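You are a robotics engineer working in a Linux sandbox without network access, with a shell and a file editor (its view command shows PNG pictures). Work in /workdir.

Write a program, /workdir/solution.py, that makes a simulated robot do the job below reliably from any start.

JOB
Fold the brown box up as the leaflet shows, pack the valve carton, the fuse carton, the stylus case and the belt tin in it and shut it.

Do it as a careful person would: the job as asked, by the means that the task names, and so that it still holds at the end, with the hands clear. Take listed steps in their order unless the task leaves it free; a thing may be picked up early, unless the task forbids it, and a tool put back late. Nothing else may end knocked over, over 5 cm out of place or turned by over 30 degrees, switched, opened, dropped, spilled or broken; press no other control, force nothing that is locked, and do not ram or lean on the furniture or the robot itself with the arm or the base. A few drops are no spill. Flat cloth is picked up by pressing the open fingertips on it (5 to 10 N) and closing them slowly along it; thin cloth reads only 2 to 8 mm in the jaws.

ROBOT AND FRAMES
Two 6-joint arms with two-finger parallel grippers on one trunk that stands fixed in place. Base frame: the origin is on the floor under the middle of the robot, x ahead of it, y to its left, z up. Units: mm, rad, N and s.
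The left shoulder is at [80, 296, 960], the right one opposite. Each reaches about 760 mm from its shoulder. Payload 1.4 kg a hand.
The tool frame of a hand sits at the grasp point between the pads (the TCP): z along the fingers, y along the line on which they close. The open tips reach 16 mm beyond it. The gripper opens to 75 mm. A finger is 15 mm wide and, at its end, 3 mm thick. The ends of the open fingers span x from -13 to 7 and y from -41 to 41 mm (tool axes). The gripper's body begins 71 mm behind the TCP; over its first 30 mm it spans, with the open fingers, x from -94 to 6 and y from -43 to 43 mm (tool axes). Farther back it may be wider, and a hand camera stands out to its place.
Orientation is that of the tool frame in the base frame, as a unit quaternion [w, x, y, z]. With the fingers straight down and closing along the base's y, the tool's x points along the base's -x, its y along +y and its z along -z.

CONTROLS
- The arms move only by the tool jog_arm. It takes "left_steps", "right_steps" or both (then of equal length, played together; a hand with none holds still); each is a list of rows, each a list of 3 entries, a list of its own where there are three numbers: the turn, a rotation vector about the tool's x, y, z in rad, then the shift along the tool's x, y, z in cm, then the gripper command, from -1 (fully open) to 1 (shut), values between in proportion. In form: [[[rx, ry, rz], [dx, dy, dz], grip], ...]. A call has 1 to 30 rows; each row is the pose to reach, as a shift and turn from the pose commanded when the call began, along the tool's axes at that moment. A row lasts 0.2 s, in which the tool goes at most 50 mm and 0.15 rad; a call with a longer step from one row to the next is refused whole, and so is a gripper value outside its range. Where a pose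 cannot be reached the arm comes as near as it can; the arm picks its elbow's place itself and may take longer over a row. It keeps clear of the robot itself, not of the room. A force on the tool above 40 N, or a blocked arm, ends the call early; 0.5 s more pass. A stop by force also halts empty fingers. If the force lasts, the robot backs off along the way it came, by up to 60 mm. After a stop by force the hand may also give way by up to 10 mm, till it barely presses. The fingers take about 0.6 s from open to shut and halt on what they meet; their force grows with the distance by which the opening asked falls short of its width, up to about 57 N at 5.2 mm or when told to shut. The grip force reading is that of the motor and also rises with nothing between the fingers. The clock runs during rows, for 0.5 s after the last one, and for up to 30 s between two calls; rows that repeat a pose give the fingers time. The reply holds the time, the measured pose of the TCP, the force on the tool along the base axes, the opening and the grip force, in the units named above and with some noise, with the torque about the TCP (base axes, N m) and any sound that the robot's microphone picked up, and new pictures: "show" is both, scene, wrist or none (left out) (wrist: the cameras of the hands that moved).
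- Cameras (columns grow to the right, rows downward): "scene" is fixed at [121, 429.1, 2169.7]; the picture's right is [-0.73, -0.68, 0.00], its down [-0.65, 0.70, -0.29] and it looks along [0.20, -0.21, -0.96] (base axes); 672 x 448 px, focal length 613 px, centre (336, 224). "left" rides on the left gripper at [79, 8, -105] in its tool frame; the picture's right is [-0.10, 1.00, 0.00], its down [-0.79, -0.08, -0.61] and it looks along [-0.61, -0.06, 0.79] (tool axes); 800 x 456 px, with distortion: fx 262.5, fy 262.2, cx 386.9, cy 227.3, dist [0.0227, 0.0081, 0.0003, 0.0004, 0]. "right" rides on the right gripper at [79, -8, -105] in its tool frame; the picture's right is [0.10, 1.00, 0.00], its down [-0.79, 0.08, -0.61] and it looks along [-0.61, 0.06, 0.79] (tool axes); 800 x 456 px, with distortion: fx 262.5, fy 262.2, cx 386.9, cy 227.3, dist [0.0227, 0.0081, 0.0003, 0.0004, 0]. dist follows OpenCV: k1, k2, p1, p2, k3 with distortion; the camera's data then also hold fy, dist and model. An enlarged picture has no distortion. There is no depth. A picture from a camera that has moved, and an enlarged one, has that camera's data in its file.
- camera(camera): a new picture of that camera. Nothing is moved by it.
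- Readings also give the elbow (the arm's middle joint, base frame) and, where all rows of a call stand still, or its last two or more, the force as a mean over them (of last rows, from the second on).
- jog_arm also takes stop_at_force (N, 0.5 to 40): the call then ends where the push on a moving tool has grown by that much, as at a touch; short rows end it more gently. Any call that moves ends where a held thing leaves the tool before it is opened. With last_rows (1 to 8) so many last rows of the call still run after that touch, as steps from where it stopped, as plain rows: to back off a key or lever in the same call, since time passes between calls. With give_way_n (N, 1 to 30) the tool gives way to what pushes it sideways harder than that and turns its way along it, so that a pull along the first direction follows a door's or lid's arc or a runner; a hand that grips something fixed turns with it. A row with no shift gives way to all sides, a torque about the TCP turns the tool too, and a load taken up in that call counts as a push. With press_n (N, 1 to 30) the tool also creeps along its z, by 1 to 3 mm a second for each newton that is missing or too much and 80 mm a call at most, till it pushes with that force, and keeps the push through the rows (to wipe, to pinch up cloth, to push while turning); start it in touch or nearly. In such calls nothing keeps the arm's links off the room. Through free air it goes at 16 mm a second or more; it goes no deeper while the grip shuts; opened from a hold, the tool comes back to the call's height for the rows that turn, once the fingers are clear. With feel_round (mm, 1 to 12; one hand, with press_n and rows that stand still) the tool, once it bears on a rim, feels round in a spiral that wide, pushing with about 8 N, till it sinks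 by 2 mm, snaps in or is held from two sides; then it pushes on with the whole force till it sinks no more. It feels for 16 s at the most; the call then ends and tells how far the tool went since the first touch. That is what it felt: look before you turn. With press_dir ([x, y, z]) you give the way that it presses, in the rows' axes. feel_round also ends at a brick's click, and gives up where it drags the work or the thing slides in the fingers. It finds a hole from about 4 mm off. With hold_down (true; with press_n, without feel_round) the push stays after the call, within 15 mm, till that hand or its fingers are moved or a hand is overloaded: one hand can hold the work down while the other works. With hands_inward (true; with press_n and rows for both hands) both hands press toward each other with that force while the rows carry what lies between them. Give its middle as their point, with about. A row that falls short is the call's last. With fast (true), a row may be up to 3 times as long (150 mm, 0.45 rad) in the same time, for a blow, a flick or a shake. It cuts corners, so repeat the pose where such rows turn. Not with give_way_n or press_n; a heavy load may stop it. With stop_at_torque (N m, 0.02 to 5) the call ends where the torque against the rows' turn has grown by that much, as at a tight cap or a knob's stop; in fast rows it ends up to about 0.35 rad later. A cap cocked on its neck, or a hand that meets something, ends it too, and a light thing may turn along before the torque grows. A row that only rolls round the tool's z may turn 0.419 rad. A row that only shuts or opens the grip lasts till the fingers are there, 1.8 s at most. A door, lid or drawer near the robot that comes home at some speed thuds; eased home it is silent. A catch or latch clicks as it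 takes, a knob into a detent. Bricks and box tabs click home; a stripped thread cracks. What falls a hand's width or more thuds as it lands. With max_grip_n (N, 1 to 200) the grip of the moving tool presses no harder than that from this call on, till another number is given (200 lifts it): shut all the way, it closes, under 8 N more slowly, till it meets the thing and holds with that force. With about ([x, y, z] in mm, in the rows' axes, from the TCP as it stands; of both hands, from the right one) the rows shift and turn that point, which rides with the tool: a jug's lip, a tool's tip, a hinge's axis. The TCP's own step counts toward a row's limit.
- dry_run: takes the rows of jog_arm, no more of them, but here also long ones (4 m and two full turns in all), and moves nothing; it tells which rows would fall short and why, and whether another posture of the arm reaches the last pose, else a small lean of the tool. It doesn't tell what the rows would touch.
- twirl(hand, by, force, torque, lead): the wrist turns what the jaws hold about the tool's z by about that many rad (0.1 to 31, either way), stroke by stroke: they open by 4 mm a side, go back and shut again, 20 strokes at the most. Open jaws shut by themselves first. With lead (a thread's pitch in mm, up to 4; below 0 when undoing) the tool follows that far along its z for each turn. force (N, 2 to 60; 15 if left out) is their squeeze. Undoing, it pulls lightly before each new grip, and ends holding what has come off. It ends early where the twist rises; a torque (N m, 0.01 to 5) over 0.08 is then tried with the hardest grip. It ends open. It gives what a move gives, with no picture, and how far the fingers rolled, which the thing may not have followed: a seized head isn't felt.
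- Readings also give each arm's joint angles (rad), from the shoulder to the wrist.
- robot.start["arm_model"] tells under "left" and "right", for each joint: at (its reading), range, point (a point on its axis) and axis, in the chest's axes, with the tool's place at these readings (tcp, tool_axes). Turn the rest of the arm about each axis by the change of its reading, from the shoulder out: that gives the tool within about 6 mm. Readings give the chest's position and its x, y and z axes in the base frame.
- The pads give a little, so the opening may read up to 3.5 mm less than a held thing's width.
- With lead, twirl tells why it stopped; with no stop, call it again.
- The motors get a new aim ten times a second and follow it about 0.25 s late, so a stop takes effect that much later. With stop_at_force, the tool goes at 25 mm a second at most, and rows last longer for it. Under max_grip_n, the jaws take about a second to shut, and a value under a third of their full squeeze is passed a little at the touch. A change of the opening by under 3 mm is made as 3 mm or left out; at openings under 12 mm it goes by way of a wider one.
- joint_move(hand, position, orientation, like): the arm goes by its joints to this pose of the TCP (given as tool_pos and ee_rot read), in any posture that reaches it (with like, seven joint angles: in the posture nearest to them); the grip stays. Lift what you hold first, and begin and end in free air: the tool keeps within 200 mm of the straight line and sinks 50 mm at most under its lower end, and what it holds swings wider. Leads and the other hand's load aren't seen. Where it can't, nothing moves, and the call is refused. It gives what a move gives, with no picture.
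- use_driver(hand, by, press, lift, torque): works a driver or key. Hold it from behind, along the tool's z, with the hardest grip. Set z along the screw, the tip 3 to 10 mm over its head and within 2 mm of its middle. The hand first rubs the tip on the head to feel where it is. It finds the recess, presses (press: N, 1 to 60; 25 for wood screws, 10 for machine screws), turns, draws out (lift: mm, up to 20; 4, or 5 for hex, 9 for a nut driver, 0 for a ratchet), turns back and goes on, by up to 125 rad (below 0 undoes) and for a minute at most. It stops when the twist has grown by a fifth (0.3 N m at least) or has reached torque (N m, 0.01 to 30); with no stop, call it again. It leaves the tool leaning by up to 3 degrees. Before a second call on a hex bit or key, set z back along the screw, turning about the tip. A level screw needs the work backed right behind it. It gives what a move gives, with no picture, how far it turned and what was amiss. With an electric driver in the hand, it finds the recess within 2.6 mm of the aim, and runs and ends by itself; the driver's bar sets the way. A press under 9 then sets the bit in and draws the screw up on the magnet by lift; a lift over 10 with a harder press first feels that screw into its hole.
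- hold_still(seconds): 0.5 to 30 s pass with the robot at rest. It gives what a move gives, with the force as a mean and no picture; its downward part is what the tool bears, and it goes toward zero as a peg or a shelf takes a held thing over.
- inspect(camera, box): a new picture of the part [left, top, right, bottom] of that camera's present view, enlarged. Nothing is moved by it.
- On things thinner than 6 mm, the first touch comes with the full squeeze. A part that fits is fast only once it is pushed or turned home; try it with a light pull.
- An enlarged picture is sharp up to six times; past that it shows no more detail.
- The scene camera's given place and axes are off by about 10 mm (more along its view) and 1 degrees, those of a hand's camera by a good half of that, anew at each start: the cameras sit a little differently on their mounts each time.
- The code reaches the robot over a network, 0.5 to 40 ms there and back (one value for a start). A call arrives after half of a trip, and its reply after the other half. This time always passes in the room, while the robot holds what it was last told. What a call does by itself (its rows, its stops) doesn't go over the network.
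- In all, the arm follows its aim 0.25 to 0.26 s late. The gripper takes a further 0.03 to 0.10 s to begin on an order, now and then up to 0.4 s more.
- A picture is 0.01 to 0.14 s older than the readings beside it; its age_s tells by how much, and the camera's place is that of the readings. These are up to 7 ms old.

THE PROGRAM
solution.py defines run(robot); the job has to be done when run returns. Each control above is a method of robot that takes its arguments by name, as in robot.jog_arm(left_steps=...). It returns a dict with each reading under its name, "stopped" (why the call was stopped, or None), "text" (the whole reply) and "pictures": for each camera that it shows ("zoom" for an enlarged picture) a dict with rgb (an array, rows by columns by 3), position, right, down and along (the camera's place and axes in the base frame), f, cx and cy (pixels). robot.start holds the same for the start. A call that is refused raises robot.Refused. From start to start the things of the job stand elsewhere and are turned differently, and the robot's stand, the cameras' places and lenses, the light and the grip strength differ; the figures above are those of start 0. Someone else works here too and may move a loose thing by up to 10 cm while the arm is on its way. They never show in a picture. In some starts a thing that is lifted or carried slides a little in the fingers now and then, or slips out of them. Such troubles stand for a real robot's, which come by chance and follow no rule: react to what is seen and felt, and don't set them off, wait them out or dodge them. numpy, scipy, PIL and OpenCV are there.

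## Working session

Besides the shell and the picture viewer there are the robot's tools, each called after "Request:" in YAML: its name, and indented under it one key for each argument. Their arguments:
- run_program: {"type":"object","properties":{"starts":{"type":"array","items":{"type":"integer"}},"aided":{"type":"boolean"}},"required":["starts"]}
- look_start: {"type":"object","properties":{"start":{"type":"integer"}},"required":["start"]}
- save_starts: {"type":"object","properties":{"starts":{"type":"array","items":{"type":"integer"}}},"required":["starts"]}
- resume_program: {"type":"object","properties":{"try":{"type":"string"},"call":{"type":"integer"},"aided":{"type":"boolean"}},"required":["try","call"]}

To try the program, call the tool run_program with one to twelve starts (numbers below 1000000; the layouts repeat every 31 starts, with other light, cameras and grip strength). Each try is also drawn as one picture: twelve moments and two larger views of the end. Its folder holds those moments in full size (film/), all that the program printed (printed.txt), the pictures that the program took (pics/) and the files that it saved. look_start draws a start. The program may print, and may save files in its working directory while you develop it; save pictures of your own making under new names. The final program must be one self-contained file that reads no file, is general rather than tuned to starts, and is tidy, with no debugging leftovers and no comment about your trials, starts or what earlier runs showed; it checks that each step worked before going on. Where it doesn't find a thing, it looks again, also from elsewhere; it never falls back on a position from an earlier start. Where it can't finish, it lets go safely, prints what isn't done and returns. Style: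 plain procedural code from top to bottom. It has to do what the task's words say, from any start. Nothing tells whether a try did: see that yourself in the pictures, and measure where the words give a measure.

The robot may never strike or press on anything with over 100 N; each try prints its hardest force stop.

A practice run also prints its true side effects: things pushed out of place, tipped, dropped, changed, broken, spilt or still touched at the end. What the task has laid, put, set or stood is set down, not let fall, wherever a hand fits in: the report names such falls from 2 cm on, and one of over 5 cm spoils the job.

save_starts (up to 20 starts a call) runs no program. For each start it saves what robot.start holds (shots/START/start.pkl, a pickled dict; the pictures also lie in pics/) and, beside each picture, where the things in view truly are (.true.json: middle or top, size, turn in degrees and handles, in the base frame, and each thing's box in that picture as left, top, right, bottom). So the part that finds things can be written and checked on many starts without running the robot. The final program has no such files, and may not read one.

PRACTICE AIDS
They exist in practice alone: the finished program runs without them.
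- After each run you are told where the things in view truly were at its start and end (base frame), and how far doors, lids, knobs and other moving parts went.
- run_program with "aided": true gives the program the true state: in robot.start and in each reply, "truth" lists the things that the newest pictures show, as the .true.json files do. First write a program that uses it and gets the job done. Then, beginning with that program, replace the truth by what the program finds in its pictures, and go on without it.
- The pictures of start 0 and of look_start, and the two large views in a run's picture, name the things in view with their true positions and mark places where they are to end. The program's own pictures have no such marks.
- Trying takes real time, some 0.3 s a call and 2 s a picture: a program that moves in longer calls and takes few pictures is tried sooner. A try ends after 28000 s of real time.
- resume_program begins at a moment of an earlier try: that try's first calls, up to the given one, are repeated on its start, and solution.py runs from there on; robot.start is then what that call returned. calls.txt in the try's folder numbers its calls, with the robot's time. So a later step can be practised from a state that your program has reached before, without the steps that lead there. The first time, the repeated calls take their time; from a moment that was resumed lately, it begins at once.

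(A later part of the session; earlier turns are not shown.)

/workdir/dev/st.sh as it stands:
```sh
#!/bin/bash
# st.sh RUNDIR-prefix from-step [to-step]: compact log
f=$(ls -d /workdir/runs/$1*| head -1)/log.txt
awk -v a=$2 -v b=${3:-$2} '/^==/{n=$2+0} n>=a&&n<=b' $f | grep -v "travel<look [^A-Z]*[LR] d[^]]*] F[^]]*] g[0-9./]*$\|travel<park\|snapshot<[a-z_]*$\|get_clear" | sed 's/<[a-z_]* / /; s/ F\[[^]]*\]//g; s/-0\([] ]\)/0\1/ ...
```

```bash
cd /workdir; dev/st.sh 082 5 6 | tail -34 | head -30
```

```text
#289 press_wall_top R d[2 3 -3] g0.0/44 RF88 IW68 WT54 FW53 RS90 LF88 LS90
#290 press_wall_top R d[0 -1 0] g0.0/44 IW60 RF83 WT52 FW51 RS83 LF84 LS83
   PLAN [383 223 -9] margin 26 worth 0 
#291 travel R d[-1 -2 -2] g0.0/44
#292 press_wall_top R d[0 4 -3] g0.0/43 brown[383 226 741 -10 0] IW67 WT55 FW55 RF90 LF90 RS90 LS90
#293 press_wall_top R d[-3 -1 -2] g0.0/44 IW60 WT52 FW51 RF83 LF83 RS83 LS83
   PLAN [383 223 -9] margin 26 worth 0 
#294 travel R d[1 1 -1] g0.0/44
#295 press_wall_top R d[1 4 -2] g0.0/44 LF89 IW67 WT55 FW54 LS90 RF89 RS90
#296 press_wall_top R d[-3 -1 -3] g0.0/44 LF84 IW60 WT52 FW51 LS83 RF83 RS83
#297 press_wall_top R d[1 4 -3] g0.0/44 RF88 IW67 WT55 RS90 LF88 LS90
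#298 press_wall_top R d[-1 -1 -1] g0.0/44 IW60 RF83 WT52 RS83 LF84 LS83
   PLAN [383 223 -9] margin 26 worth 0 
#299 travel R d[0 -2 -2] g0.0/44
#300 press_wall_top R d[1 4 -3] g0.0/43 brown[385 229 741 -9 0] IW66 WT56 FW53 RF89 LF90 RS90 LS90
#301 press_wall_top R d[-2 -1 -2] g0.0/44 IW60 WT52 FW51 RF83 LF84 RS83 LS83
   PLAN [383 223 -9] margin 26 worth 0 
#302 travel R d[-2 -1 0] g0.0/44
#303 press_wall_top R d[0 3 -2] g0.0/44 brown[386 231 741 -9 0] LF89 IW66 WT56 FW53 LS90 RF88 RS90
#304 press_wall_top R d[-1 0 -3] g0.0/44 LF84 IW60 WT52 FW51 LS83 RF83 RS83
#305 press_wall_top R d[0 3 -3] g0.0/44 RF88 IW66 WT56 RS90 LF88 LS90
#306 press_wall_top R d[-2 -1 -1] g0.0/44 IW60 WT52 RF84 RS83 LF84 LS83
   PLAN [383 223 -9] margin 26 worth 0 
#307 travel R d[-1 0 -1] g0.0/44
#308 press_wall_top R d[-1 3 -3] g0.0/44 brown[387 233 741 -9 0] IW65 WT57 RF89 LF89 RS90 LS90
#309 press_wall_top R d[-4 -1 -3] g0.0/44 IW60 WT52 LF84 RF84 LS83 RS83
   PLAN [383 223 -9] margin 26 worth 0 
#310 travel R d[-1 1 -2] g0.0/44
#311 press_wall_top R d[1 4 -3] g0.0/44 brown[389 235 741 -9 0] LF89 IW64 WT58 LS90 RF89 RS90
#312 press_wall_top R d[-2 -1 -3] g0.0/44 LF84 IW60 WT52 LS83 RF84 RS83
```

```bash
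cd /workdir; dev/st.sh 082 5 6 | awk '/^#/{n=substr($1,2)+0} n>=232&&n<=257'; dev/st.sh 082 6 | grep -n "FW[0-9]" | head -3
```

```text
#232 follow R d[0 3 -6] g37 IW42
#233 follow R d[-1 2 -14] g36.9/2 IW49
#234 follow R d[1 3 -6] g36 
#235 follow R d[0 3 -1] g37 
#236 follow R d[-1 4 1] g37.1/2
#237 roll_front_wall R d[-1 3 0] g30.8/6 brown[354 219 743 -8 1] IW55 FW88
#238 roll_front_wall R d[1 3 1] g25.2/10 IW63 STOP stopped in row 2 (right hand): the held thing left the tool; the commanded pose
#239 roll_front_wall R d[1 4 1] g26.0/3
#240 roll_front_wall R d[1 4 1] g22.8/11 IW74 WT89
#241 roll_front_wall R d[2 1 1] g17 brown[354 220 741 -8 0] IW107 WT70 STOP stopped in row 2 (right hand): the held thing left the
#242 roll_front_wall R d[2 1 1] g17 
#243 roll_front_wall R d[2 3 0] g13 
#244 roll_front_wall R d[2 4 1] g11.2/11
#245 roll_front_wall R d[2 4 1] g11.2/10
#246 roll_front_wall R d[2 4 1] g10.5/23
#247 roll_front_wall R d[3 -1 1] g25 
#248 roll_front_wall L d[-2 0 -1] g2.0/57 brown[351 219 742 -8 0]
#249 set_jaws L d[-1 0 0] g30 
#250 leave_hold L d[2 0 1] g30 
#252 anchor<park
   fit match 0.85 support 77 doubt 0.6 {}
   fit match 0.54 support 81 doubt 0.6 {'FW': (50, 3.2)}
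   fit match 0.54 support 82 doubt 0.5 {'FW': (50, 4.8)}
   LOOK [351 217 -8] err [-1 -4 0] IW97/107 WT80/70
== 6 lock the tabs
   PLAN [351 217 -8] margin 26 worth 0 
#256 anchor<park
#257 travel R d[-1 -2 -2] g0.0/44
5:#258 press_wall_top R d[-3 1 -1] g0.0/44 FW90
28:#280 press_wall_top R d[-1 0 -3] g0.0/43 IW59 LF82 WT52 FW53 LS83 RF82 RS83
29:#281 press_wall_top R d[2 5 -3] g0.0/44 RF88 IW68 FW56 RS90 LF89 LS90
```

```bash
cd /workdir; dev/st.sh 081_start0 15 | grep -v "^#[0-9]* \(travel\|set_jaws\)" | cut -c1-120 | head -60
```

```text
== 15 shut the lid
#675 take_hold L d[-3 0 -1] g31 
#677 slide_to L d[0 0 0] g2.1/57 brown[430 163 742 -11 0] valve[379 189 756 -101 0] fuse[485 165 755 -100 0] stylus[428 
#679 leave_hold L d[1 0 2] g30 
   fit match 0.87 support 85 doubt 0.6 {}
   LOOK [431 165 -11] err [1 0 1] LB79/82 LF96/90
   PLAN [431 165 -11] margin 26 worth 0 
#683 shut_lid L d[-1 -3 -1] g0.0/44
#685 shut_lid R d[-4 0 -7] g0.0/42
#686 shut_lid L d[-4 -6 -2] g0.0/43 LID47 BW80
#687 shut_lid L d[-5 1 -4] g59 BW90 LID59 LB90
#688 shut_lid R d[1 1 -1] g0.0/43 WT83 RB90
#689 shut_lid R d[-1 5 2] g0.0/43 L d[-5 -2 -4] g59 FL100 LID63
#690 shut_lid R d[-1 0 -3] g0.0/43 L d[-5 -1 -5] g56 FL113 LID74
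#691 shut_lid R d[2 1 -7] g0.0/42 L d[-6 5 -5] g57.0/3 FL111 BW87 LID86
#692 shut_lid R d[-2 -4 -5] g0.0/42 L d[-7 -7 -4] g54 brown[425 151 741 -13 0] valve[375 177 755 -102 0] fuse[481 151 75
#693 shut_lid L d[0 -1 2] g54 
   fit match 0.70 support 33 doubt 1.1 {}
   fit match 0.48 support 29 doubt 0.5 {'LID': (20, 8.2), 'FL': (62, 10.0)}
   fit match 0.39 support 35 doubt 0.4 {'LID': (35, 3.6), 'FL': (62, 4.5)}
   fit match 0.35 support 29 doubt 0.9 {'LID': (55, 3.7), 'FL': (62, 3.4)}
   fit match 0.12 support 3 doubt 1.3 {'LID': (55, 5.2), 'FL': (62, 3.9)}
   fit match 0.61 support 67 doubt 1.4 {'LID': (63, 2.8), 'FL': (62, 9.7)}
   fit match 0.64 support 29 doubt 1.0 {}
   fit match 0.50 support 30 doubt 0.5 {'LID': (20, 9.9), 'FL': (62, 10.0)}
   fit match 0.44 support 26 doubt 1.0 {'LID': (35, 3.7), 'FL': (62, 10.0)}
   fit match 0.04 support 2 doubt 10.0 {'LID': (55, 10.0), 'FL': (62, 10.0)}
   fit match 0.66 support 61 doubt 1.1 {'LID': (62, 2.4), 'FL': (93, 1.7)}
   fit match 0.59 support 50 doubt 1.6 {'LID': (64, 2.8), 'FL': (62, 9.7)}
   LOOK [426 139 -12] err [1 -13 1] LS85/90 LB79/90 LF96/90 RB84/90 LW87/93 FL93/86 LID62/94 BW72/89
   !! While trying to shut the lid: the box is out of reach
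   fit match 0.59 support 40 doubt 0.9 {}
   fit match 0.69 support 43 doubt 0.4 {'LID': (20, 9.4), 'FL': (62, 10.0)}
   fit match 0.41 support 42 doubt 0.4 {'LID': (35, 4.1), 'FL': (62, 9.3)}
   fit match 0.38 support 39 doubt 0.4 {'LID': (55, 3.7), 'FL': (62, 9.8)}
   fit match 0.58 support 61 doubt 0.9 {'LID': (38, 1.2), 'FL': (62, 3.3)}
   fit match 0.59 support 62 doubt 1.1 {'LID': (64, 3.0), 'FL': (62, 9.6)}
   fit match 0.31 support 43 doubt 0.6 {'LID': (20, 10.0), 'FL': (62, 10.0)}
   fit match 0.40 support 56 doubt 1.0 {'LID': (20, 10.0), 'FL': (62, 10.0)}
   fit match 0.40 support 38 doubt 0.7 {'LID': (20, 7.0), 'FL': (62, 10.0)}
   fit match 0.47 support 48 doubt 0.8 {'LID': (20, 5.5), 'FL': (62, 10.0)}
   fit match 0.31 support 36 doubt 1.0 {'LID': (20, 7.7), 'FL': (62, 10.0)}
   fit match 0.41 support 34 doubt 1.2 {'LID': (20, 10.0), 'FL': (62, 10.0)}
   fit match 0.27 support 26 doubt 1.1 {'LID': (20, 10.0), 'FL': (62, 10.0)}
   fit match 0.04 support 3 doubt 1.9 {'LID': (20, 4.0), 'FL': (60, 1.9)}
   LOOK [429 151 -12] err [4 -2 1] LS85/90 LB83/90 LF95/90 RB83/90 FW94/90 LW88/93 FL62/86 LID20/94 BW33/89
#714 take_hold L d[-3 2 22] g31 LID96 FL84
#716 slide_to L d[12 -12 24] g1.9/57
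#718 leave_hold L d[1 0 3] g29 brown[438 157 741 -15 0] valve[388 186 755 -104 0] fuse[496 155 755 -111 0] stylus[432 14
   fit match 0.26 support 23 doubt 0.8 {}
   fit match 0.13 support 11 doubt 1.0 {}
   fit match 0.32 support 46 doubt 1.3 {}
   fit match 0.31 support 42 doubt 0.7 {}
   fit match 0.24 support 27 doubt 0.8 {}
   fit match 0.24 support 27 doubt 0.8 {}
   fit match 0.32 support 32 doubt 1.2 {}
   fit match 0.33 support 33 doubt 1.2 {}
   fit match 0.26 support 29 doubt 1.1 {}
   fit match 0.28 support 31 doubt 1.1 {}
   !! While trying to shut the lid: the box was not made out
```

```bash
cd /workdir; dev/st.sh 081_start26 10 | tail -22; dev/st.sh 081_start3 1 | grep -B4 -A3 "STOP"; dev/st.sh 081_start3 11 | head -24 | grep -v "^#"
```

```text
== 10 raise the back wall
#412 travel L d[-1 0 -1] g31 
#413 take_hold L d[0 0 -2] g31 
#414 set_jaws L d[-1 0 -2] g2.2/54 brown[298 178 743 -8 1]
#415 slide_to L d[3 -1 1] g2.2/54 brown[382 131 743 10 0]
#416 set_jaws L d[1 0 0] g30 
#417 leave_hold L d[1 0 1] g30 
   fit match 0.91 support 80 doubt 0.4 {}
   LOOK [386 132 11] err [4 -1 1] LF97/90 IW102/96 WT74/83
   PLAN [386 132 11] margin 26 worth 0 
#420 travel L d[0 1 -3] g40 
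#421 take_hold L d[1 -1 -1] g40 
#422 set_jaws L d[2 -1 -1] g8.6/54
#423 raise_back_wall L d[-4 1 37] g11.9/53 brown[368 205 848 10 78] IW100 WT81 RB80 BW24 LID54
#424 raise_back_wall L d[0 -3 5] g8.6/54 brown[385 131 748 11 4] WT74 IW106 LB82 RB82 BW29 LID21
#425 raise_back_wall L d[0 -1 0] g8.6/54 brown[383 131 742 10 0] STOP stopped in row 4 (left hand): the force on the tool passed i
   !! While trying to raise the back wall: a move ended early: stopped in row 4 (left hand): the force on the tool passed its limi
#429 anchor<park
#433 anchor<park
   fit match 0.89 support 77 doubt 0.3 {'BW': (28, 1.6), 'LID': (21, 1.7)}
   LOOK [386 132 11] err [4 -1 1] LF97/90 LB78/82 IW102/106
#57 travel L d[-2 -2 -1] g74 
#58 land L d[-4 0 -1] g74 
#59 pry L d[-4 -2 -1] g62.4/11 brown[407 223 741 -17 0]
#60 pry L d[-5 -1 -1] g43 brown[418 221 741 -17 0] LS60
#61 pry L d[-1 -1 28] g72 brown[422 220 741 -17 0] LS32 STOP stopped in row 2 (left hand): the force on the tool passed its limit 
   !! While trying to fold the left side up: a move ended early: stopped in row 2 (left hand): the force on the tool passed its li
#65 anchor<park
#69 anchor<park
== 11 pack the valve carton
   fit match 0.89 support 85 doubt 0.4 {}
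   LOOK [341 97 4] err [5 -6 0] LF97/90 WT78/82
   PLAN [341 97 4] margin 21 worth 0 
   SPOT valve carton [0.79] [357 -273 6] err [0 -4 0 -1]
   SPOT fuse carton [0.92, 0.23, 0.24, 0.06, -0.18] [379 -204 172] err [-2 -6 0 0]
   SPOT stylus case [0.0, 0.92] [343 -137 14] err [-2 -8 0 1]
   SPOT belt tin [0.78, -0.13, -0.22, -0.06, -0.13] [371 -62 0] err [-3 -9 0 -1]
   GRIP slant 14 z [24 0 -97] margin 26
   SPOT valve carton [0.0] none 
   SPOT valve carton [0.94] [352 -274 6] err [-5 -5 0 -1]
   GRIP slant 14 z [24 0 -97] margin 26
   SPOT valve carton [0.0] none 
```

```bash
cd /workdir && wc -l src/*.py && cat src/f_fold.py
```

```text
  219 src/a_kin.py
  222 src/b_move.py
  273 src/c_box.py
  233 src/d_survey.py
  235 src/e_plan.py
  398 src/f_fold.py
  120 src/g_things.py
  144 src/h_pack.py
   85 src/i_shut.py
   85 src/z_run.py
 2014 total
# ---------------------------------------------------------------- sides, wings and the lid's flap

# For each flap: a point on its crease, its length, the angle to fold it to, how often, and the least rest wanted.
FLAPS = {'left side': ((-96.5, 0), 48, 138, 3, 71), 'right side': ((96.5, 0), 48, 138, 3, 71),
         'left lid wing': ((-92.2, 193), 41, 128, 1, 55), 'right lid wing': ((92.2, 193), 41, 128, 1, 55),
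         'lid flap': ((-10, 246), 39.6, 110, 1, 44)}
RAISED, SQUARE = 22, 88


def flap(name, side):
    """A flap as the left hand works on it, with its camera to one side or the other along the crease."""
    crease, length, top, times, rest = FLAPS[name]
    out = PANELS[name].out
    return SimpleNamespace(name=name, crease=np.r_[crease, 0], length=length, top=top, times=times, rest=rest, out=out,
                           outward=heading(out), camera_side=out + 90 * side, side=side)


def on_base(f, depth):
    """A point of the panel that carries the flap, that far from the crease."""
    return (f.crease - depth * f.outward)[:2]


def near_flap(f):
    return 0.5 * f.crease[:2] + [0, 0.25 * f.crease[1]]


def pinned(f, depth, lean, gap, press=0, push=0, height=2.8, asked=None, share=1.0, **pace):
    """The inner fingertip on the base, depth from the crease, and the hand leaning over the base."""
    middle = f.crease + f.outward * (gap / 2 * cos(lean) - depth) + Z * (height + gap / 2 * sin(lean))
    return way(hand_pose(middle, f.camera_side, lean, f.out + 180), gap if asked is None else asked,
               -press * Z - push * f.outward, [0, -f.side * gap / 2 * share, 0], **pace)


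def pinned_to(f, depth, out, height, press, **options):
    """As pinned, with the outer fingertip that far out from the crease and that high."""
    return pinned(f, depth, atan2(height - 2.8, out + depth), min(OPEN, np.hypot(out + depth, height - 2.8)), press, **options)


def land(f, depth, lean, press, share):
    move('left', [pinned(f, depth, lean, OPEN, height=8, stride=12), pinned(f, depth, lean, OPEN, height=6, rows=2),
                  pinned(f, depth, lean, OPEN, 0, height=2, rows=2), pinned(f, depth, lean, OPEN, 3, 0, 2, share=share, rows=2),
                  pinned(f, depth, lean, OPEN, press, share=share, rows=4)])


def gap_at_edge(f, depth, angle, lean):
    """The opening at a lean, when the flap's edge, met at angle, stays on the same spot of the outer finger."""
    spot = (depth + f.length * cos(angle)) * sin(2.5) + f.length * sin(angle) * cos(2.5)
    now = lean + np.degrees(np.arcsin(min(1, (spot + depth * sin(lean)) / f.length)))
    return depth * cos(lean) + f.length * cos(now - lean), now


def pry(f, depth, angle, tilt, press):
    """With the base pinned, the outer finger catches the flap's edge and the hand tilts; gives the likely rest."""
    closed = dict(press=press, push=3, asked=0)
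    gap = gap_at_edge(f, depth, angle, -2.5)[0]
    move('left', [pinned(f, depth, -2.5, gap, share=0.5, rows=rows, **closed) for rows in (1, 4)], grip=12)
    move('left', [pinned(f, depth, lean, gap_at_edge(f, depth, angle, lean)[0], **closed) for lean, in ramp(6, (-2.5, tilt))], grip=12)
    move('left', [pinned(f, depth, tilt - 5, OPEN, 10, rows=2), pinned(f, depth, -2.5, OPEN, 6, share=0.5, rows=4)])
    return 0.57 * (gap_at_edge(f, depth, angle, tilt)[1] - 9)


def by_faces(f, angle, radius):
    """The flap, standing at angle, between the fingers, whose tips are radius from the crease."""
    tips = f.crease + HALF_CARD * Z + radius * (Z * sin(angle) + f.outward * cos(angle))
    return hand_pose(tips, f.camera_side, angle - 90, f.out + 180)


def scoop(f, angle, lean):
    """The waypoints that take the outer finger under the raised edge and shut the jaws, and the radius of the grip."""
    depth = min(18, (f.length * sin(angle) - 1.5) / cos(lean))
    up, across = f.outward * sin(lean) + Z * cos(lean), Z * sin(lean) - f.outward * cos(lean)

    def at(now, gap, off=ZERO):
        edge = f.crease + f.length * (f.outward * cos(now) + Z * sin(now))
        return hand_pose(edge - depth * up + across * gap / 2 + off, f.camera_side, lean, f.out)

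    def needed(now):
        return (depth * cos(now + lean) + 2.8) / sin(now + lean)

    path = [way(at(angle, 60, 14 * f.outward + 35 * Z), 60), way(at(angle, 60, 14 * f.outward + 8 * Z), 60, stride=12),
            way(at(angle, 60, 10 * f.outward), 60, rows=2), way(at(angle, needed(angle) + 8), needed(angle) + 8, rows=6)]
    path += [way(at(now, needed(now)), needed(now) - 3 if needed(now) > 11 else 0) for now in np.linspace(angle, 90 - lean, 7)]
    return path + [way(by_faces(f, 90 - lean, f.length - depth), 0)], f.length - depth


def raise_flap(name):
    """Pries a flat flap up until it stays high enough for a finger to get under it."""
    if S.angles[name] >= RAISED:
        return True
    depth = min(27, OPEN - FLAPS[name][1] - 7)
    wishes = [plan([pinned(f, depth, -2.5, OPEN), pinned(f, depth, 34, 45), pinned(f, depth, -2.5, OPEN, height=30)]
                   + scoop(f, 24, 15)[0][1::5], rests=[on_base(f, depth - 8), on_base(f, 60)], flap=f)
              for f in (flap(name, 1), flap(name, -1))]
    f = arrange(wishes, near_flap(wishes[0].flap)).flap
    park('right')
    travel('left', pinned(f, depth, -2.5, OPEN, height=30).pose, OPEN)
    angle = max(0, S.angles[name])
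    for tilt in (18, 32) if angle < 8 else (35,):
        land(f, depth, -2.5, 19, 0.4)
        angle = pry(f, depth, angle, tilt, 19)
    move('left', [pinned(f, depth, -2.5, OPEN, height=4, rows=3), pinned(f, depth, -2.5, OPEN, height=45)])
    S.angles[name] = min(angle, 25)
    look(focus=near_flap(f), doubtful={name: (0, 60)})
    return S.angles[name] >= RAISED


def fold_flap(name):
    """Takes a raised flap by its faces and bends it well past upright, so that it stays up."""
    if S.angles[name] >= FLAPS[name][4]:
        return True
    if not raise_flap(name):
        return False
    angle = S.angles[name]
    wishes = [plan(scoop(f, angle, min(lean, 88 - angle))[0][::2], rests=[on_base(f, 50)], worth=worth, flap=f, lean=min(lean, 88 - angle))
              for lean, worth in ((20, 0), (14, -8)) for f in (flap(name, 1), flap(name, -1))]
    chosen = arrange(wishes, near_flap(wishes[0].flap))
    f, (path, radius) = chosen.flap, scoop(chosen.flap, S.angles[name], chosen.lean)
    park('right')
    travel('left', path[0].pose, 60)
    move('left', path[1:])
    clamp('left', 1, 5, name)
    loose = 82 if f.times > 1 else 72
    move('left', [way(by_faces(f, loose, radius), rows=2)])
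    S.angles[name] = loose
    arrange([plan([way(by_faces(f, now, reach), 30) for now, reach in ((f.top, radius), (110, radius), (loose, radius + 35))],
                  rests=[on_base(f, 110)])], held=way(by_faces(f, loose, radius), 0))
    for _ in range(f.times):
        move('left', [way(by_faces(f, now, radius)) for now in [*np.arange(loose + 3, f.top, 6.5), f.top, f.top]])
        move('left', [way(by_faces(f, now, radius)) for now in [*np.arange(f.top, loose, -6.5), loose]])
    leave_hold('left', 30, 35)
    S.angles[name] = f.rest + 6
    look(focus=near_flap(f), doubtful={name: (15, 100)})
    return S.angles[name] >= f.rest


def flattening(f, angle, depth=46, press=19):
    """The waypoints along which the outer finger lays a wing flat on the lid, and those that let it up again."""
    down = []
    for now, lean in [(angle, 6)] + ramp(8, (angle, 120), (6, 31)):
        gap = depth * cos(lean) + f.length * cos(now - lean) if now - lean < 90 else depth * sin(now) / sin(now - lean)
        down.append(pinned(f, depth, lean, min(gap, OPEN), press, 4))
    down += [pinned_to(f, depth, 25 * cos(now) + 1.4 * sin(now), 1.4 + 25 * sin(now) - 1.4 * cos(now), press, push=4) for now in (130, 140, 150)]
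    down += [pinned_to(f, depth + 3, -26, 9, press, share=0), pinned_to(f, depth + 10, -27, 6, press, share=-0.5),
             pinned_to(f, depth + 10, -27, 4, press + 2, share=-1, rows=3)]
    up = [pinned_to(f, depth + 5, -26, 9, press, share=0)]
    up += [pinned_to(f, depth, out, height, 0.8 * press) for out, height in ((-22, 13), (-14, 21), (-4, 24), (8, 22))]
    return down, up + [pinned(f, depth, 8, 72, 0.6 * press, rows=3)]


def flatten_wing(name):
    """Creases a wing flat onto the lid; it then stands square by itself and goes into the box with the lid."""
    if S.angles[name] >= SQUARE:
        return True
    if not fold_flap(name):
        return False
    wishes = [plan([pinned(f, 46, 6, OPEN, height=48)] + flattening(f, 65)[0][::4], rests=[on_base(f, 5), on_base(f, 70)], flap=f)
              for f in (flap(name, 1), flap(name, -1))]
    f = arrange(wishes, near_flap(wishes[0].flap)).flap
    angle = S.angles[name]
    first = min(46, 63 - f.length * cos(angle))
    park('right')
    travel('left', pinned(f, first, 6, OPEN, height=48).pose, OPEN)
    move('left', [pinned(f, first, 6, OPEN, height=9, stride=12), pinned(f, 46, 6, OPEN, height=8, rows=3)])
    for _ in range(3 if angle < 80 else 2):
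        land(f, 46, 6, 19, 1)
        for path in flattening(f, angle):
            move('left', path)
        angle = max(angle, 85)
    move('left', [pinned(f, 46, 8, 72, rows=2), pinned(f, 46, 8, 72, height=55, stride=15)])
    S.angles[name] = 92
    look(focus=near_flap(f), doubtful={name: (50, 115)})
    return S.angles[name] >= SQUARE


# ---------------------------------------------------------------- the ears

EARS = {'left front ear': (-1, -1), 'right front ear': (1, -1), 'right back ear': (1, 1), 'left back ear': (-1, 1)}
EAR_TOP, EAR_REST = 140, 68


def ear_grip(name, angle):
    """An ear, turned inward by angle, between the fingers, which come down along its side."""
    x_sign, y_sign = EARS[name]
    up, inward = np.array([x_sign * cos(84), 0, sin(84)]), np.array([-x_sign * sin(84), 0, cos(84)])
    along = y_sign * Y * cos(angle) + inward * sin(angle)
    tips = np.array([96.5 * x_sign, 65.8 * y_sign, HALF_CARD]) + 23 * up + (32 if x_sign < 0 else 42) * along
    return pose(np.c_[x_sign * along, np.cross(-up, x_sign * along), -up], tips)


def fold_ear(name):
    first = float(np.clip(S.angles[name], 0, 80))
    take_hold('left', ear_grip(name, first), 36, 1, 5, name)
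    for start in (first, 80, 80):
        move('left', [way(ear_grip(name, angle)) for angle in [*np.arange(start + 6, EAR_TOP, 6), EAR_TOP, EAR_TOP]])
        move('left', [way(ear_grip(name, angle)) for angle in np.arange(EAR_TOP, 79, -6)])
    leave_hold('left', 30)
    S.angles[name] = 77


def fold_ears():
    """The right hand holds the blank down by its front end while the left one turns each ear inward."""
    open_ears = [name for name in EARS if S.angles[name] < EAR_REST]
    if not open_ears:
        return True
    paths = [way(backed_out(ear_grip(name, angle), back), 36) for name in open_ears for angle, back in ((0, 42), (0, 0), (70, 0), (EAR_TOP, 0))]
    holds = [(hand_pose([0, -158, 3.5], 180, lean, -80), worth) for lean, worth in ((45, 0), (38, -10))]
    T = arrange([plan(paths, [way(T, 0), way(raised(T, 30), 0)], [(0, -158)], worth, hold=T) for T, worth in holds]).hold
    travel('left', eased('left', S.box @ hand_pose([-60, 70, 110], 180)), frame=WORLD)
    travel('right', raised(T, 30), 0)
    move('right', [way(raised(T, 8), stride=15), way(T, rows=3), way(T, force=-3 * Z, rows=2), way(T, force=-15 * Z, rows=3)])
    for name in open_ears:
        fold_ear(name)
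    move('right', [way(T, rows=3), way(raised(T, 70))])
    look(doubtful={name: (0, 100) for name in open_ears})
    return all(S.angles[name] >= EAR_REST for name in EARS)


# ---------------------------------------------------------------- the front wall

def along_strip(angle):
    return np.array([0, -cos(angle), sin(angle)])


def off_strip(angle):
    return np.array([0, sin(angle), cos(angle)])


def straddle(middle, lean, slant):
    """The jaws along the box's y and the camera to the left; the hand leans backward by lean, and to the left by slant."""
    return slanted(hand_pose(middle, 180, lean, 90), slant)


def fingertip(tip, finger, lean, gap, slant, force=ZERO, **pace):
    """A waypoint for one fingertip of the right hand: finger is 1 for the rear one and -1 for the front one."""
    T = straddle(np.asarray(tip, float), lean, slant)
    return way(shift(-finger * gap / 2 * T[:3, 1]) @ T, gap, force, [0, finger * gap / 2, 0], **pace)


def holding_side(angle=89, press=0, rows=1):
    """The left hand on the left side, leaning back out of the right hand's way."""
    return way(side_grip('left side', angle, 30, 90, 26), None, [0, -press / 6, -press], rows=rows)


def under_front_wall(angle, slant, force=0):
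    tip = [5, -69, HALF_CARD] + 35 * along_strip(angle) - HALF_CARD * off_strip(angle)
    return fingertip(tip, -1, -46, OPEN, slant, force * off_strip(angle))


def raise_front_wall():
    """The left hand lifts the blank's front end, and a finger of the right hand goes under it and pushes it upright."""
    if S.angles['front wall'] >= 25:
        return True

    def entry(slant):
        return [fingertip([5, y, z], -1, -50, OPEN, slant, stride=9) for y, z in ((-192, 45), (-190, 18), (-172, 16), (-125, 6), (-103, 6))]

    tilted = turn(X, -5, 285 * Y) @ holding_side(68).pose
    slant = arrange([plan([holding_side(), way(backed_out(holding_side(78).pose, 42), 36), way(tilted)],
                          entry(slant) + [under_front_wall(90, slant)], [(-70, 0), (0, -69), (0, 170)], worth, slant=slant)
                     for slant, worth in ((10, 0), (20, -8))], (0, -20)).slant
    take_hold('left', holding_side(S.angles['left side'] + 2).pose, 36, 1, 5, 'left side')
    path = entry(slant)
    travel('right', path[0].pose, OPEN)
    play([way(tilted, rows=5), way(tilted, rows=2)], [way(path[1].pose, at=path[1].at, rows=5)])
    move('right', path[2:])
    play([holding_side(rows=5), holding_side(press=18, rows=4)], [way(path[-1].pose, force=5 * Z, at=path[-1].at, rows=7)])
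    follow('right', [(under_front_wall(angle, slant), off_strip(angle)) for angle in (40, 55, 65, 75, 85, 92, 98)], 5, 14)
    move('right', [under_front_wall(angle, slant, force) for angle, force in ramp(5, (90, 45), (7, 0))]
         + [fingertip([5, y, z], -1, -48, OPEN, slant, stride=12) for y, z in ((-125, 17), (-185, 28), (-215, 60))])
    move('left', [holding_side(80, rows=4)])
    leave_hold('left', 30)
    S.angles['front wall'] = 38
    look(focus=(0, -30), doubtful={'front wall': (0, 70)})
    return S.angles['front wall'] >= 25


def on_inner_wall(front, top, inner, reach):
    """The point of the inner wall's outer face that lies reach from its crease."""
    total = front + top + inner
    return ([5, -69, HALF_CARD] + 48 * along_strip(front) + 7 * along_strip(front + top) + reach * along_strip(total)
            - HALF_CARD * off_strip(total))


def rolling(first, slant):
    """The steps in which the rear finger stands the front wall up, bends its top over, and takes the inner wall down."""
    def step(tip, lean, gap, push):
        return fingertip(tip, 1, lean, gap, slant), off_strip(push)

    up = [step(on_inner_wall(front, bend, bend, 14), lean, gap, front + 2 * bend)
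          for front, bend, lean, gap in ramp(6, (first, 90), (0, 5), (-50, -40), (10, 50))]
    over = [step(on_inner_wall(90, top, 8, 14), lean, 50, 96 + 0.8 * top) for top, lean in ramp(9, (5, 104), (-40, -15))]
    across = [step(on_inner_wall(90, 90, inner, reach), -15, 50, push) for inner, reach, push in ((5, 21, 145), (10, 28, 150), (25, 28, 190))]
    across += [step(on_inner_wall(90, 95, 35, 28), lean, gap, 200) for lean, gap in ramp(2, (-15, -5), (50, 37))]
    return up, over, across + [step([5, -34, height], -5, 37, 180) for height in (24, 18, 12, 6, 3)]


def look_at_front_wall():
    upright = ('left side', 'right side', 'left front ear', 'right front ear')
    caught = {'front wall': 90, 'wall top': 81, 'inner wall': 98, **dict.fromkeys(upright, 90)}
    sprung = {'front wall': 50, 'wall top': 45, 'inner wall': 55, **dict.fromkeys(upright, 78)}
    ranges = {'front wall': (0, 70)}
    look(focus=(0, -20), guesses=[(caught, {}), (sprung, ranges), ({**sprung, 'wall top': 15, 'inner wall': 10}, ranges)])


def front_wall_is_rolled():
    return S.angles['front wall'] > 80 and S.angles['wall top'] + S.angles['inner wall'] > 165


def roll_front_wall():
    """Rolls the front wall's strip over the ears and squeezes the inner wall against them."""
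    if front_wall_is_rolled():
        return True
    if not raise_front_wall():
        return False
    first = S.angles['front wall'] - 5

    def entry(slant):
        touch = on_inner_wall(first, S.angles['wall top'], S.angles['inner wall'], 14)
        return [fingertip(touch + off, 1, -50, 10, slant, stride=10) for off in ([0, -56, 25], [0, -48, -2], [0, -2, -2])]

    def squeezed(gap, slant, height=4):
        return straddle([5, gap / 2 - 70.4, height], -3, slant)

    slant = arrange([plan([holding_side(), way(backed_out(holding_side(78).pose, 42), 36)],
                          entry(slant) + [point for steps in rolling(first, slant) for point, _ in steps[::-4]] + [way(squeezed(25, slant, 60), 25)],
                          [(-70, 0), (0, -69)], worth, slant=slant) for slant, worth in ((10, 0), (20, -6), (28, -14))], (0, -20)).slant
    take_hold('left', holding_side(S.angles['left side'] + 2).pose, 36, 1, 5, 'left side')
    move('left', [holding_side(rows=3), holding_side(press=18, rows=4)])
    path = entry(slant)
    travel('right', path[0].pose, 10)
    move('right', path[1:])
    up, over, down = rolling(first, slant)
    follow('right', up, 1, 8)
    follow('right', over, 6, 22)
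    follow('right', down, 6, 16)
    S.heard = ''
    for gap in (32, 27, 22, 18, 14):
        move('right', [way(squeezed(gap, slant), gap, rows=2)])
    for grip in (10, 16, 25):
        move('right', [way(squeezed(10, slant), 0, rows=3)], grip=grip)
    move('right', [way(squeezed(10, slant, 10), 25, rows=3), way(squeezed(10, slant, 10), rows=2), way(squeezed(10, slant, 80), stride=15)])
    move('left', [holding_side(rows=2), holding_side(88, rows=2)])
    leave_hold('left', 30)
    look_at_front_wall()
    return front_wall_is_rolled()


def on_wall_top(x, press=0, lean=-56, **pace):
    """The right hand's shut fingers, leaning far forward, on the inner edge of the front wall's top."""
    return fingertip([x, -58.5, 50.5], 1, lean, 0, 0, [0, press / 7, -press], **pace)


def press_wall_top(places):
    lean = arrange([plan(right=[way(raised(on_wall_top(x, 0, lean).pose, up), 0) for x in places for up in (0, 25)],
                         rests=[(x, -69) for x in places], worth=worth, lean=lean) for lean, worth in ((-56, 0), (-45, -5))]).lean
    park('left')
    travel('right', raised(on_wall_top(places[0], 0, lean).pose, 22), 0, 100)
    for x in places:
        T = on_wall_top(x, 0, lean).pose
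        move('right', [way(raised(T, 12), stride=15), way(T, rows=3), on_wall_top(x, 23, lean, rows=8), on_wall_top(x, 23, lean, rows=3)])
        move('right', [way(T, rows=4), way(raised(T, 20), rows=2)])


def lock_tabs():
    """Presses the front wall's top down until both tabs have clicked into the floor."""
    for places in ([5], [-45, 45]):
        if S.heard.count('click') < 2:
            press_wall_top(places)
    return S.heard.count('click') >= 2


# ---------------------------------------------------------------- the back wall

def raise_back_wall():
    """Tips the tray onto its back wall and down again, which creases the back wall so that it stays up."""
    if S.angles['back wall'] >= 22:
        return True

    def tipped(angle, slant, press=0):
        T = turn(X, -angle, PANELS['back wall'].crease) @ straddle([0, -65.5, 26], 0, slant)
        return way(T, 0, -press * Z, moved(inverse(T), 112 * Y))

    slant = arrange([plan([tipped(angle, slant) for angle in (84, 0, 42)] + [way(backed_out(tipped(0, slant).pose, 42), 40)],
                          rests=[(-60, 69), (60, 69), (-60, 135), (60, 135)], worth=worth, slant=slant)
                     for slant, worth in ((20, 0), (8, -4), (30, -4))]).slant
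    park('right')
    take_hold('left', tipped(0, slant).pose, 40, 6, 12, 'front wall')
    move('left', [tipped(angle, slant, min(12, angle)) for angle in [*range(4, 85, 4), 84]])
    move('left', [tipped(angle, slant, max(0, angle / 4 - 10)) for angle in [*range(84, -1, -6), 0, 0]])
    move('left', [way(turn(X, -lean, [0, -65.5, 30]) @ tipped(0, slant).pose, force=-16 * Z, rows=3) for lean in (0, 5, 10, 16, 16)])
    move('left', [way(aim('left'), 24, rows=6)])
    leave_hold('left', 30)
    S.angles.update({'back wall': 33, 'lid': 17})
    look(doubtful={'back wall': (0, 60), 'lid': (0, 40)})
    press_wall_top([5])
    return S.angles['back wall'] >= 22
```

```bash
cd /workdir && cat src/b_move.py src/z_run.py
```

```text
# ---------------------------------------------------------------- moving

WORLD = np.eye(4)
OPEN, GENTLE = 75.0, 20


def way(T, gap=None, force=ZERO, at=ZERO, rows=1, stride=30):
    """A waypoint: a pose, the opening, the force put on the work and where on the hand it acts, and the pace."""
    return SimpleNamespace(pose=T, gap=gap, force=np.asarray(force, float), at=np.asarray(at, float), rows=rows,
                           stride=stride)


def ask(control, **arguments):
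    try:
        reply = getattr(S.robot, control)(**arguments)
    except S.robot.Refused as refusal:
        raise Setback(f'{control} was refused: {refusal}')
    if 'left_tool_pos' in reply:
        S.reading = reply
    S.heard += str(reply.get('heard', ''))
    return reply


def read_pose(hand):
    rotation = Rotation.from_quat(np.roll(S.reading[hand + '_ee_rot'], -1)).as_matrix()
    return pose(rotation, S.reading[hand + '_tool_pos']) @ TCP_TO_TIPS


def read_joints(hand):
    return solve_arm(hand, read_pose(hand))[0]


def true_pose(hand):
    return tips_at(hand, read_joints(hand))


def opening(hand):
    return S.reading[hand + '_finger_gap']


def squeeze(hand):
    return S.reading[hand + '_gripper_force']


def aim(hand):
    """The pose last aimed at, in the box frame."""
    return inverse(S.box) @ S.aim[hand].pose


def take_over(hand, gap):
    """After a stop, the arm holds the pose that it has got to."""
    S.command[hand], S.joints[hand] = read_pose(hand), read_joints(hand)
    S.aim[hand], S.lag[hand] = way(true_pose(hand), gap), np.zeros(6)


def command_for(hand, T, force, at):
    """The pose to command so that the soft arm, with its offsets and its friction, is at T and pushes with force."""
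    q, room = joints_for(hand, T)
    if room < -0.02:
        raise Setback(f'the {hand} arm does not reach {np.round(T[:3, 3])}')
    S.lag[hand] = np.clip(S.lag[hand] + (q - S.joints[hand]) * FRICTION_LAG / FRICTION_LAG[0], -FRICTION_LAG, FRICTION_LAG)
    S.joints[hand] = q
    bend = jacobian(hand, q, at) @ force / STIFFNESS
    bend *= min(1, 92 / (1e-6 + np.linalg.norm(bend @ jacobian(hand, q, ZERO))))
    return as_read(hand, np.clip(q + S.lag[hand] + bend, LOWEST + 0.003, HIGHEST - 0.003))


def rows_for(hand, waypoints, frame):
    rows = []
    for point in waypoints:
        start = S.aim[hand]
        end = way(frame @ point.pose, start.gap if point.gap is None else point.gap, frame[:3, :3] @ point.force, point.at)
        count = max(point.rows, steps_needed(start.pose, end.pose, point.stride))
        for share in np.arange(1, count + 1) / count:
            target = command_for(hand, between(start.pose, end.pose, share), start.force + share * (end.force - start.force),
                                 start.at + share * (end.at - start.at))
            rows.append((target, start.gap + share * (end.gap - start.gap)))
        S.aim[hand] = end
    return rows


def send(rows, grip):
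    """Sends as many of the rows (a pose and a gap for each hand) as fit in a call; tells how many were carried out."""
    steps, served = {hand: [] for hand in rows[0]}, []
    origin = {hand: TCP_TO_TIPS @ inverse(S.command[hand]) for hand in steps}
    for index, row in enumerate(rows):
        parts = max(steps_needed(S.command[hand], T, 44, 0.14) for hand, (T, _) in row.items())
        if len(served) + parts > 30:
            break
        for hand, (T, gap) in row.items():
            for part in range(1, parts + 1):
                change = origin[hand] @ between(S.command[hand], T, part / parts) @ inverse(TCP_TO_TIPS)
                steps[hand].append([spin_of(change[:3, :3]).tolist(), (change[:3, 3] / 10).tolist(),
                                    float(np.clip(1 - 2 * gap / OPEN, -1, 1))])
            S.command[hand] = T
        served += [index] * parts
    reply = ask('jog_arm', max_grip_n=grip if S.carrying is None else GENTLE, **{hand + '_steps': own for hand, own in steps.items()})
    trouble = reply['stopped'] or ' '.join(str(text) for key, text in reply.items() if 'out of reach' in key)
    if not trouble:
        return served[-1] + 1
    for hand in HANDS if reply['stopped'] else steps:
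        S.command[hand] = read_pose(hand)
        S.adrift.add(hand)
    row = re.search(r'row (\d+)', trouble)
    if 'left the tool' in trouble and S.carrying is None:
        return served[min(int(row[1]), len(served)) - 1 if row else -1]
    for hand in S.adrift:
        take_over(hand, S.aim[hand].gap)
    raise Setback(f'a move ended early: {trouble}')


def play(left=None, right=None, frame=None, grip=200):
    """Takes one hand or both through waypoints, given in the box frame unless another frame is named."""
    frame = S.box if frame is None else frame
    before = dict(S.aim)
    try:
        own = {hand: rows_for(hand, points, frame) for hand, points in zip(HANDS, (left, right)) if points}
    except Setback:
        S.aim = before
        raise
    rows = [{hand: own[hand][min(index, len(own[hand]) - 1)] for hand in own} for index in range(max(map(len, own.values())))]
    for _ in range(len(rows) + 3):
        rows = rows[send(rows, grip):]
        if not rows:
            return
    raise Setback('a move was stopped again and again')


def move(hand, waypoints, **options):
    play(**{hand: waypoints}, **options)


def outward(hand, place):
    """The azimuth from the shoulder to a place."""
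    return atan2(place[1] - SHOULDER[hand][1], place[0] - SHOULDER[hand][0])


def eased(hand, T):
    """The pose T, leaning toward the shoulder or away from it as little as the arm needs to reach it."""
    axis = heading(outward(hand, T[:3, 3]) + 90)
    for lean in (0, -5, 5, -10, 10, -15, 15, -20, 20, -30, 30, -40, -50):
        leaning = turn(axis, lean, T[:3, 3]) @ T
        if joints_for(hand, leaning)[1] > 0.06:
            return leaning
    return T


def at_height(hand, T, height):
    return eased(hand, raised(T, max(0, TABLE + height - T[2, 3])))


def travel(hand, goal, gap=None, height=None, frame=None):
    """Up to a clear height, over to above the goal by the joints, and down to the goal."""
    goal, height = (S.box if frame is None else frame) @ goal, height or clear_height()
    first, last = at_height(hand, S.aim[hand].pose, height), at_height(hand, goal, height)
    q_first, q_last = joints_for(hand, first)[0], joints_for(hand, last)[0]
    count = int(abs(q_last - q_first).max() / 0.3) + 1
    over = [tips_at(hand, q_first + (q_last - q_first) * k / count) for k in range(1, count + 1)]
    path = [way(first)] + [way(at_height(hand, T, height - 5), gap, stride=40) for T in over] + [way(goal), way(goal)]
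    move(hand, path, frame=WORLD)


def rest_pose(hand):
    return hand_pose([250, 370 * SIDE[hand], TABLE + 220], 180)


def anchor(hand, T):
    """Goes to T in free air by an absolute move, after which the pose commanded is known exactly."""
    q = joints_for(hand, T)[0]
    target = as_read(hand, q)
    tcp = target @ inverse(TCP_TO_TIPS)
    ask('joint_move', hand=hand, position=tcp[:3, 3].tolist(), like=np.insert(q, 2, 0).tolist(),
        orientation=np.roll(Rotation.from_matrix(tcp[:3, :3]).as_quat(), 1).tolist())
    S.command[hand], S.joints[hand], S.aim[hand] = target, q, way(T, S.aim[hand].gap)
    S.lag[hand] = np.zeros(6)
    S.adrift.discard(hand)


def park(hand):
    if np.linalg.norm(S.aim[hand].pose[:3, 3] - rest_pose(hand)[:3, 3]) > 20:
        travel(hand, rest_pose(hand), OPEN, max(130, clear_height()), WORLD)
    if hand in S.adrift:
        anchor(hand, rest_pose(hand))


def set_jaws(hand, gap, rows=3):
    move(hand, [way(aim(hand), gap), way(aim(hand), rows=rows)])


def clamp(hand, least, most, what):
    """Shuts the jaws, and makes sure that they hold something of a thickness between least and most."""
    set_jaws(hand, 0)
    if not least <= opening(hand) <= most:
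        raise Setback(f'the {hand} hand did not get hold of the {what}')


def let_go(hand, gap):
    set_jaws(hand, gap, 2)
    if opening(hand) < gap - 5:
        set_jaws(hand, gap + 5, 6)
    if opening(hand) < gap - 5:
        raise Setback(f'the {hand} hand did not open')


def follow(hand, steps, force, most):
    """Takes a hand through (waypoint, direction) steps, pushing harder that way until its fingertip keeps up."""
    for point, direction in steps:
        for _ in range(4):
            move(hand, [way(point.pose, point.gap, point.force + force * direction, point.at, rows=2)])
            push = S.box[:3, :3] @ direction
            behind = (moved(S.aim[hand].pose, point.at) - moved(true_pose(hand), point.at)) @ push
            levers = jacobian(hand, S.joints[hand], point.at) @ push
            force = float(np.clip(force + 0.7 * behind / (levers @ (levers / STIFFNESS)), 0, most))
            if behind < 5 or force >= most:
                break
    return force


def backed_out(T, length):
    return T @ shift([0, 0, -length])


# ---------------------------------------------------------------- the job

def begin(robot):
    S.robot, S.reading, S.heard, S.adrift, S.carrying = robot, robot.start, '', set(), None
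    S.errors = {hand: np.zeros(15) for hand in HANDS}
    S.first_joints = {hand: read_joints(hand) for hand in HANDS}
    S.command, S.joints, S.aim, S.lag = {}, {}, {}, {}
    for hand in HANDS:
        take_over(hand, OPEN)
    S.angles, S.farthest, S.places, S.packed = dict(FLAT), 520, {}, {}


def get_clear():
    """Lets go of whatever the hands hold or press on, and takes them out of the way."""
    try:
        if S.carrying is not None and opening('right') > 15:
            carry_to(S.carrying, 80)
            set_down(S.carrying)
    except Setback as setback:
        print(f'While putting a thing back: {setback}')
    S.carrying = None
    for hand in ('right', 'left'):
        T = S.aim[hand].pose
        for goal in (backed_out(T, 50), shift([10, 0, 50]) @ T, shift([40, 0, 25]) @ T):
            try:
                move(hand, [way(S.aim[hand].pose, min(OPEN, opening(hand) + 22), rows=4)], frame=WORLD)
                move(hand, [way(eased(hand, goal), stride=15)], frame=WORLD)
                park(hand)
                break
            except Setback as setback:
                print(f'While getting clear: {setback}')


def look_after_setback(step, *arguments):
    """Looks at the box with an open mind about the panels that the step was moving."""
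    if step is roll_front_wall:
        look_at_front_wall()
    elif step is shut_lid:
        look_at_lid()
    elif step is not survey:
        moving = {fold_ears: EARS, raise_front_wall: ['front wall'], raise_back_wall: ['back wall', 'lid']}.get(step, arguments)
        look(doubtful={name: (0, 100) for name in moving if name in PANELS})


def attempt(what, step, *arguments):
    """Tries a step until it reports that it is done; after a setback the hands get clear and the box is looked at anew."""
    shaken = False
    for _ in range(6):
        try:
            if shaken:
                look_after_setback(step, *arguments)
            shaken = False
            if step(*arguments):
                return True
        except Setback as setback:
            print(f'While trying to {what}: {setback}')
            get_clear()
            shaken = True
    return False


def run(robot):
    begin(robot)
    steps = [('find the box and measure the arms', survey),
             ('fold the left side up', fold_flap, 'left side'),
             ('fold the right side up', fold_flap, 'right side'),
             ('fold the ears in', fold_ears),
             ('raise the front wall', raise_front_wall),
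             ('roll the front wall over the ears', roll_front_wall),
             ('lock the tabs', lock_tabs),
             ('fold the left wing', flatten_wing, 'left lid wing'),
             ('fold the right wing', flatten_wing, 'right lid wing'),
             ("fold the lid's flap", fold_flap, 'lid flap'),
             ('raise the back wall', raise_back_wall),
             *[(f'pack the {name}', pack, name) for name in THINGS],
             ('shut the lid', shut_lid)]
    for index, (what, step, *arguments) in enumerate(steps):
        if not attempt(what, step, *arguments):
            get_clear()
            print('Not done: ' + '; '.join(what for what, *_ in steps[index:]) + '.')
            return
    for hand in HANDS:
        park(hand)
```

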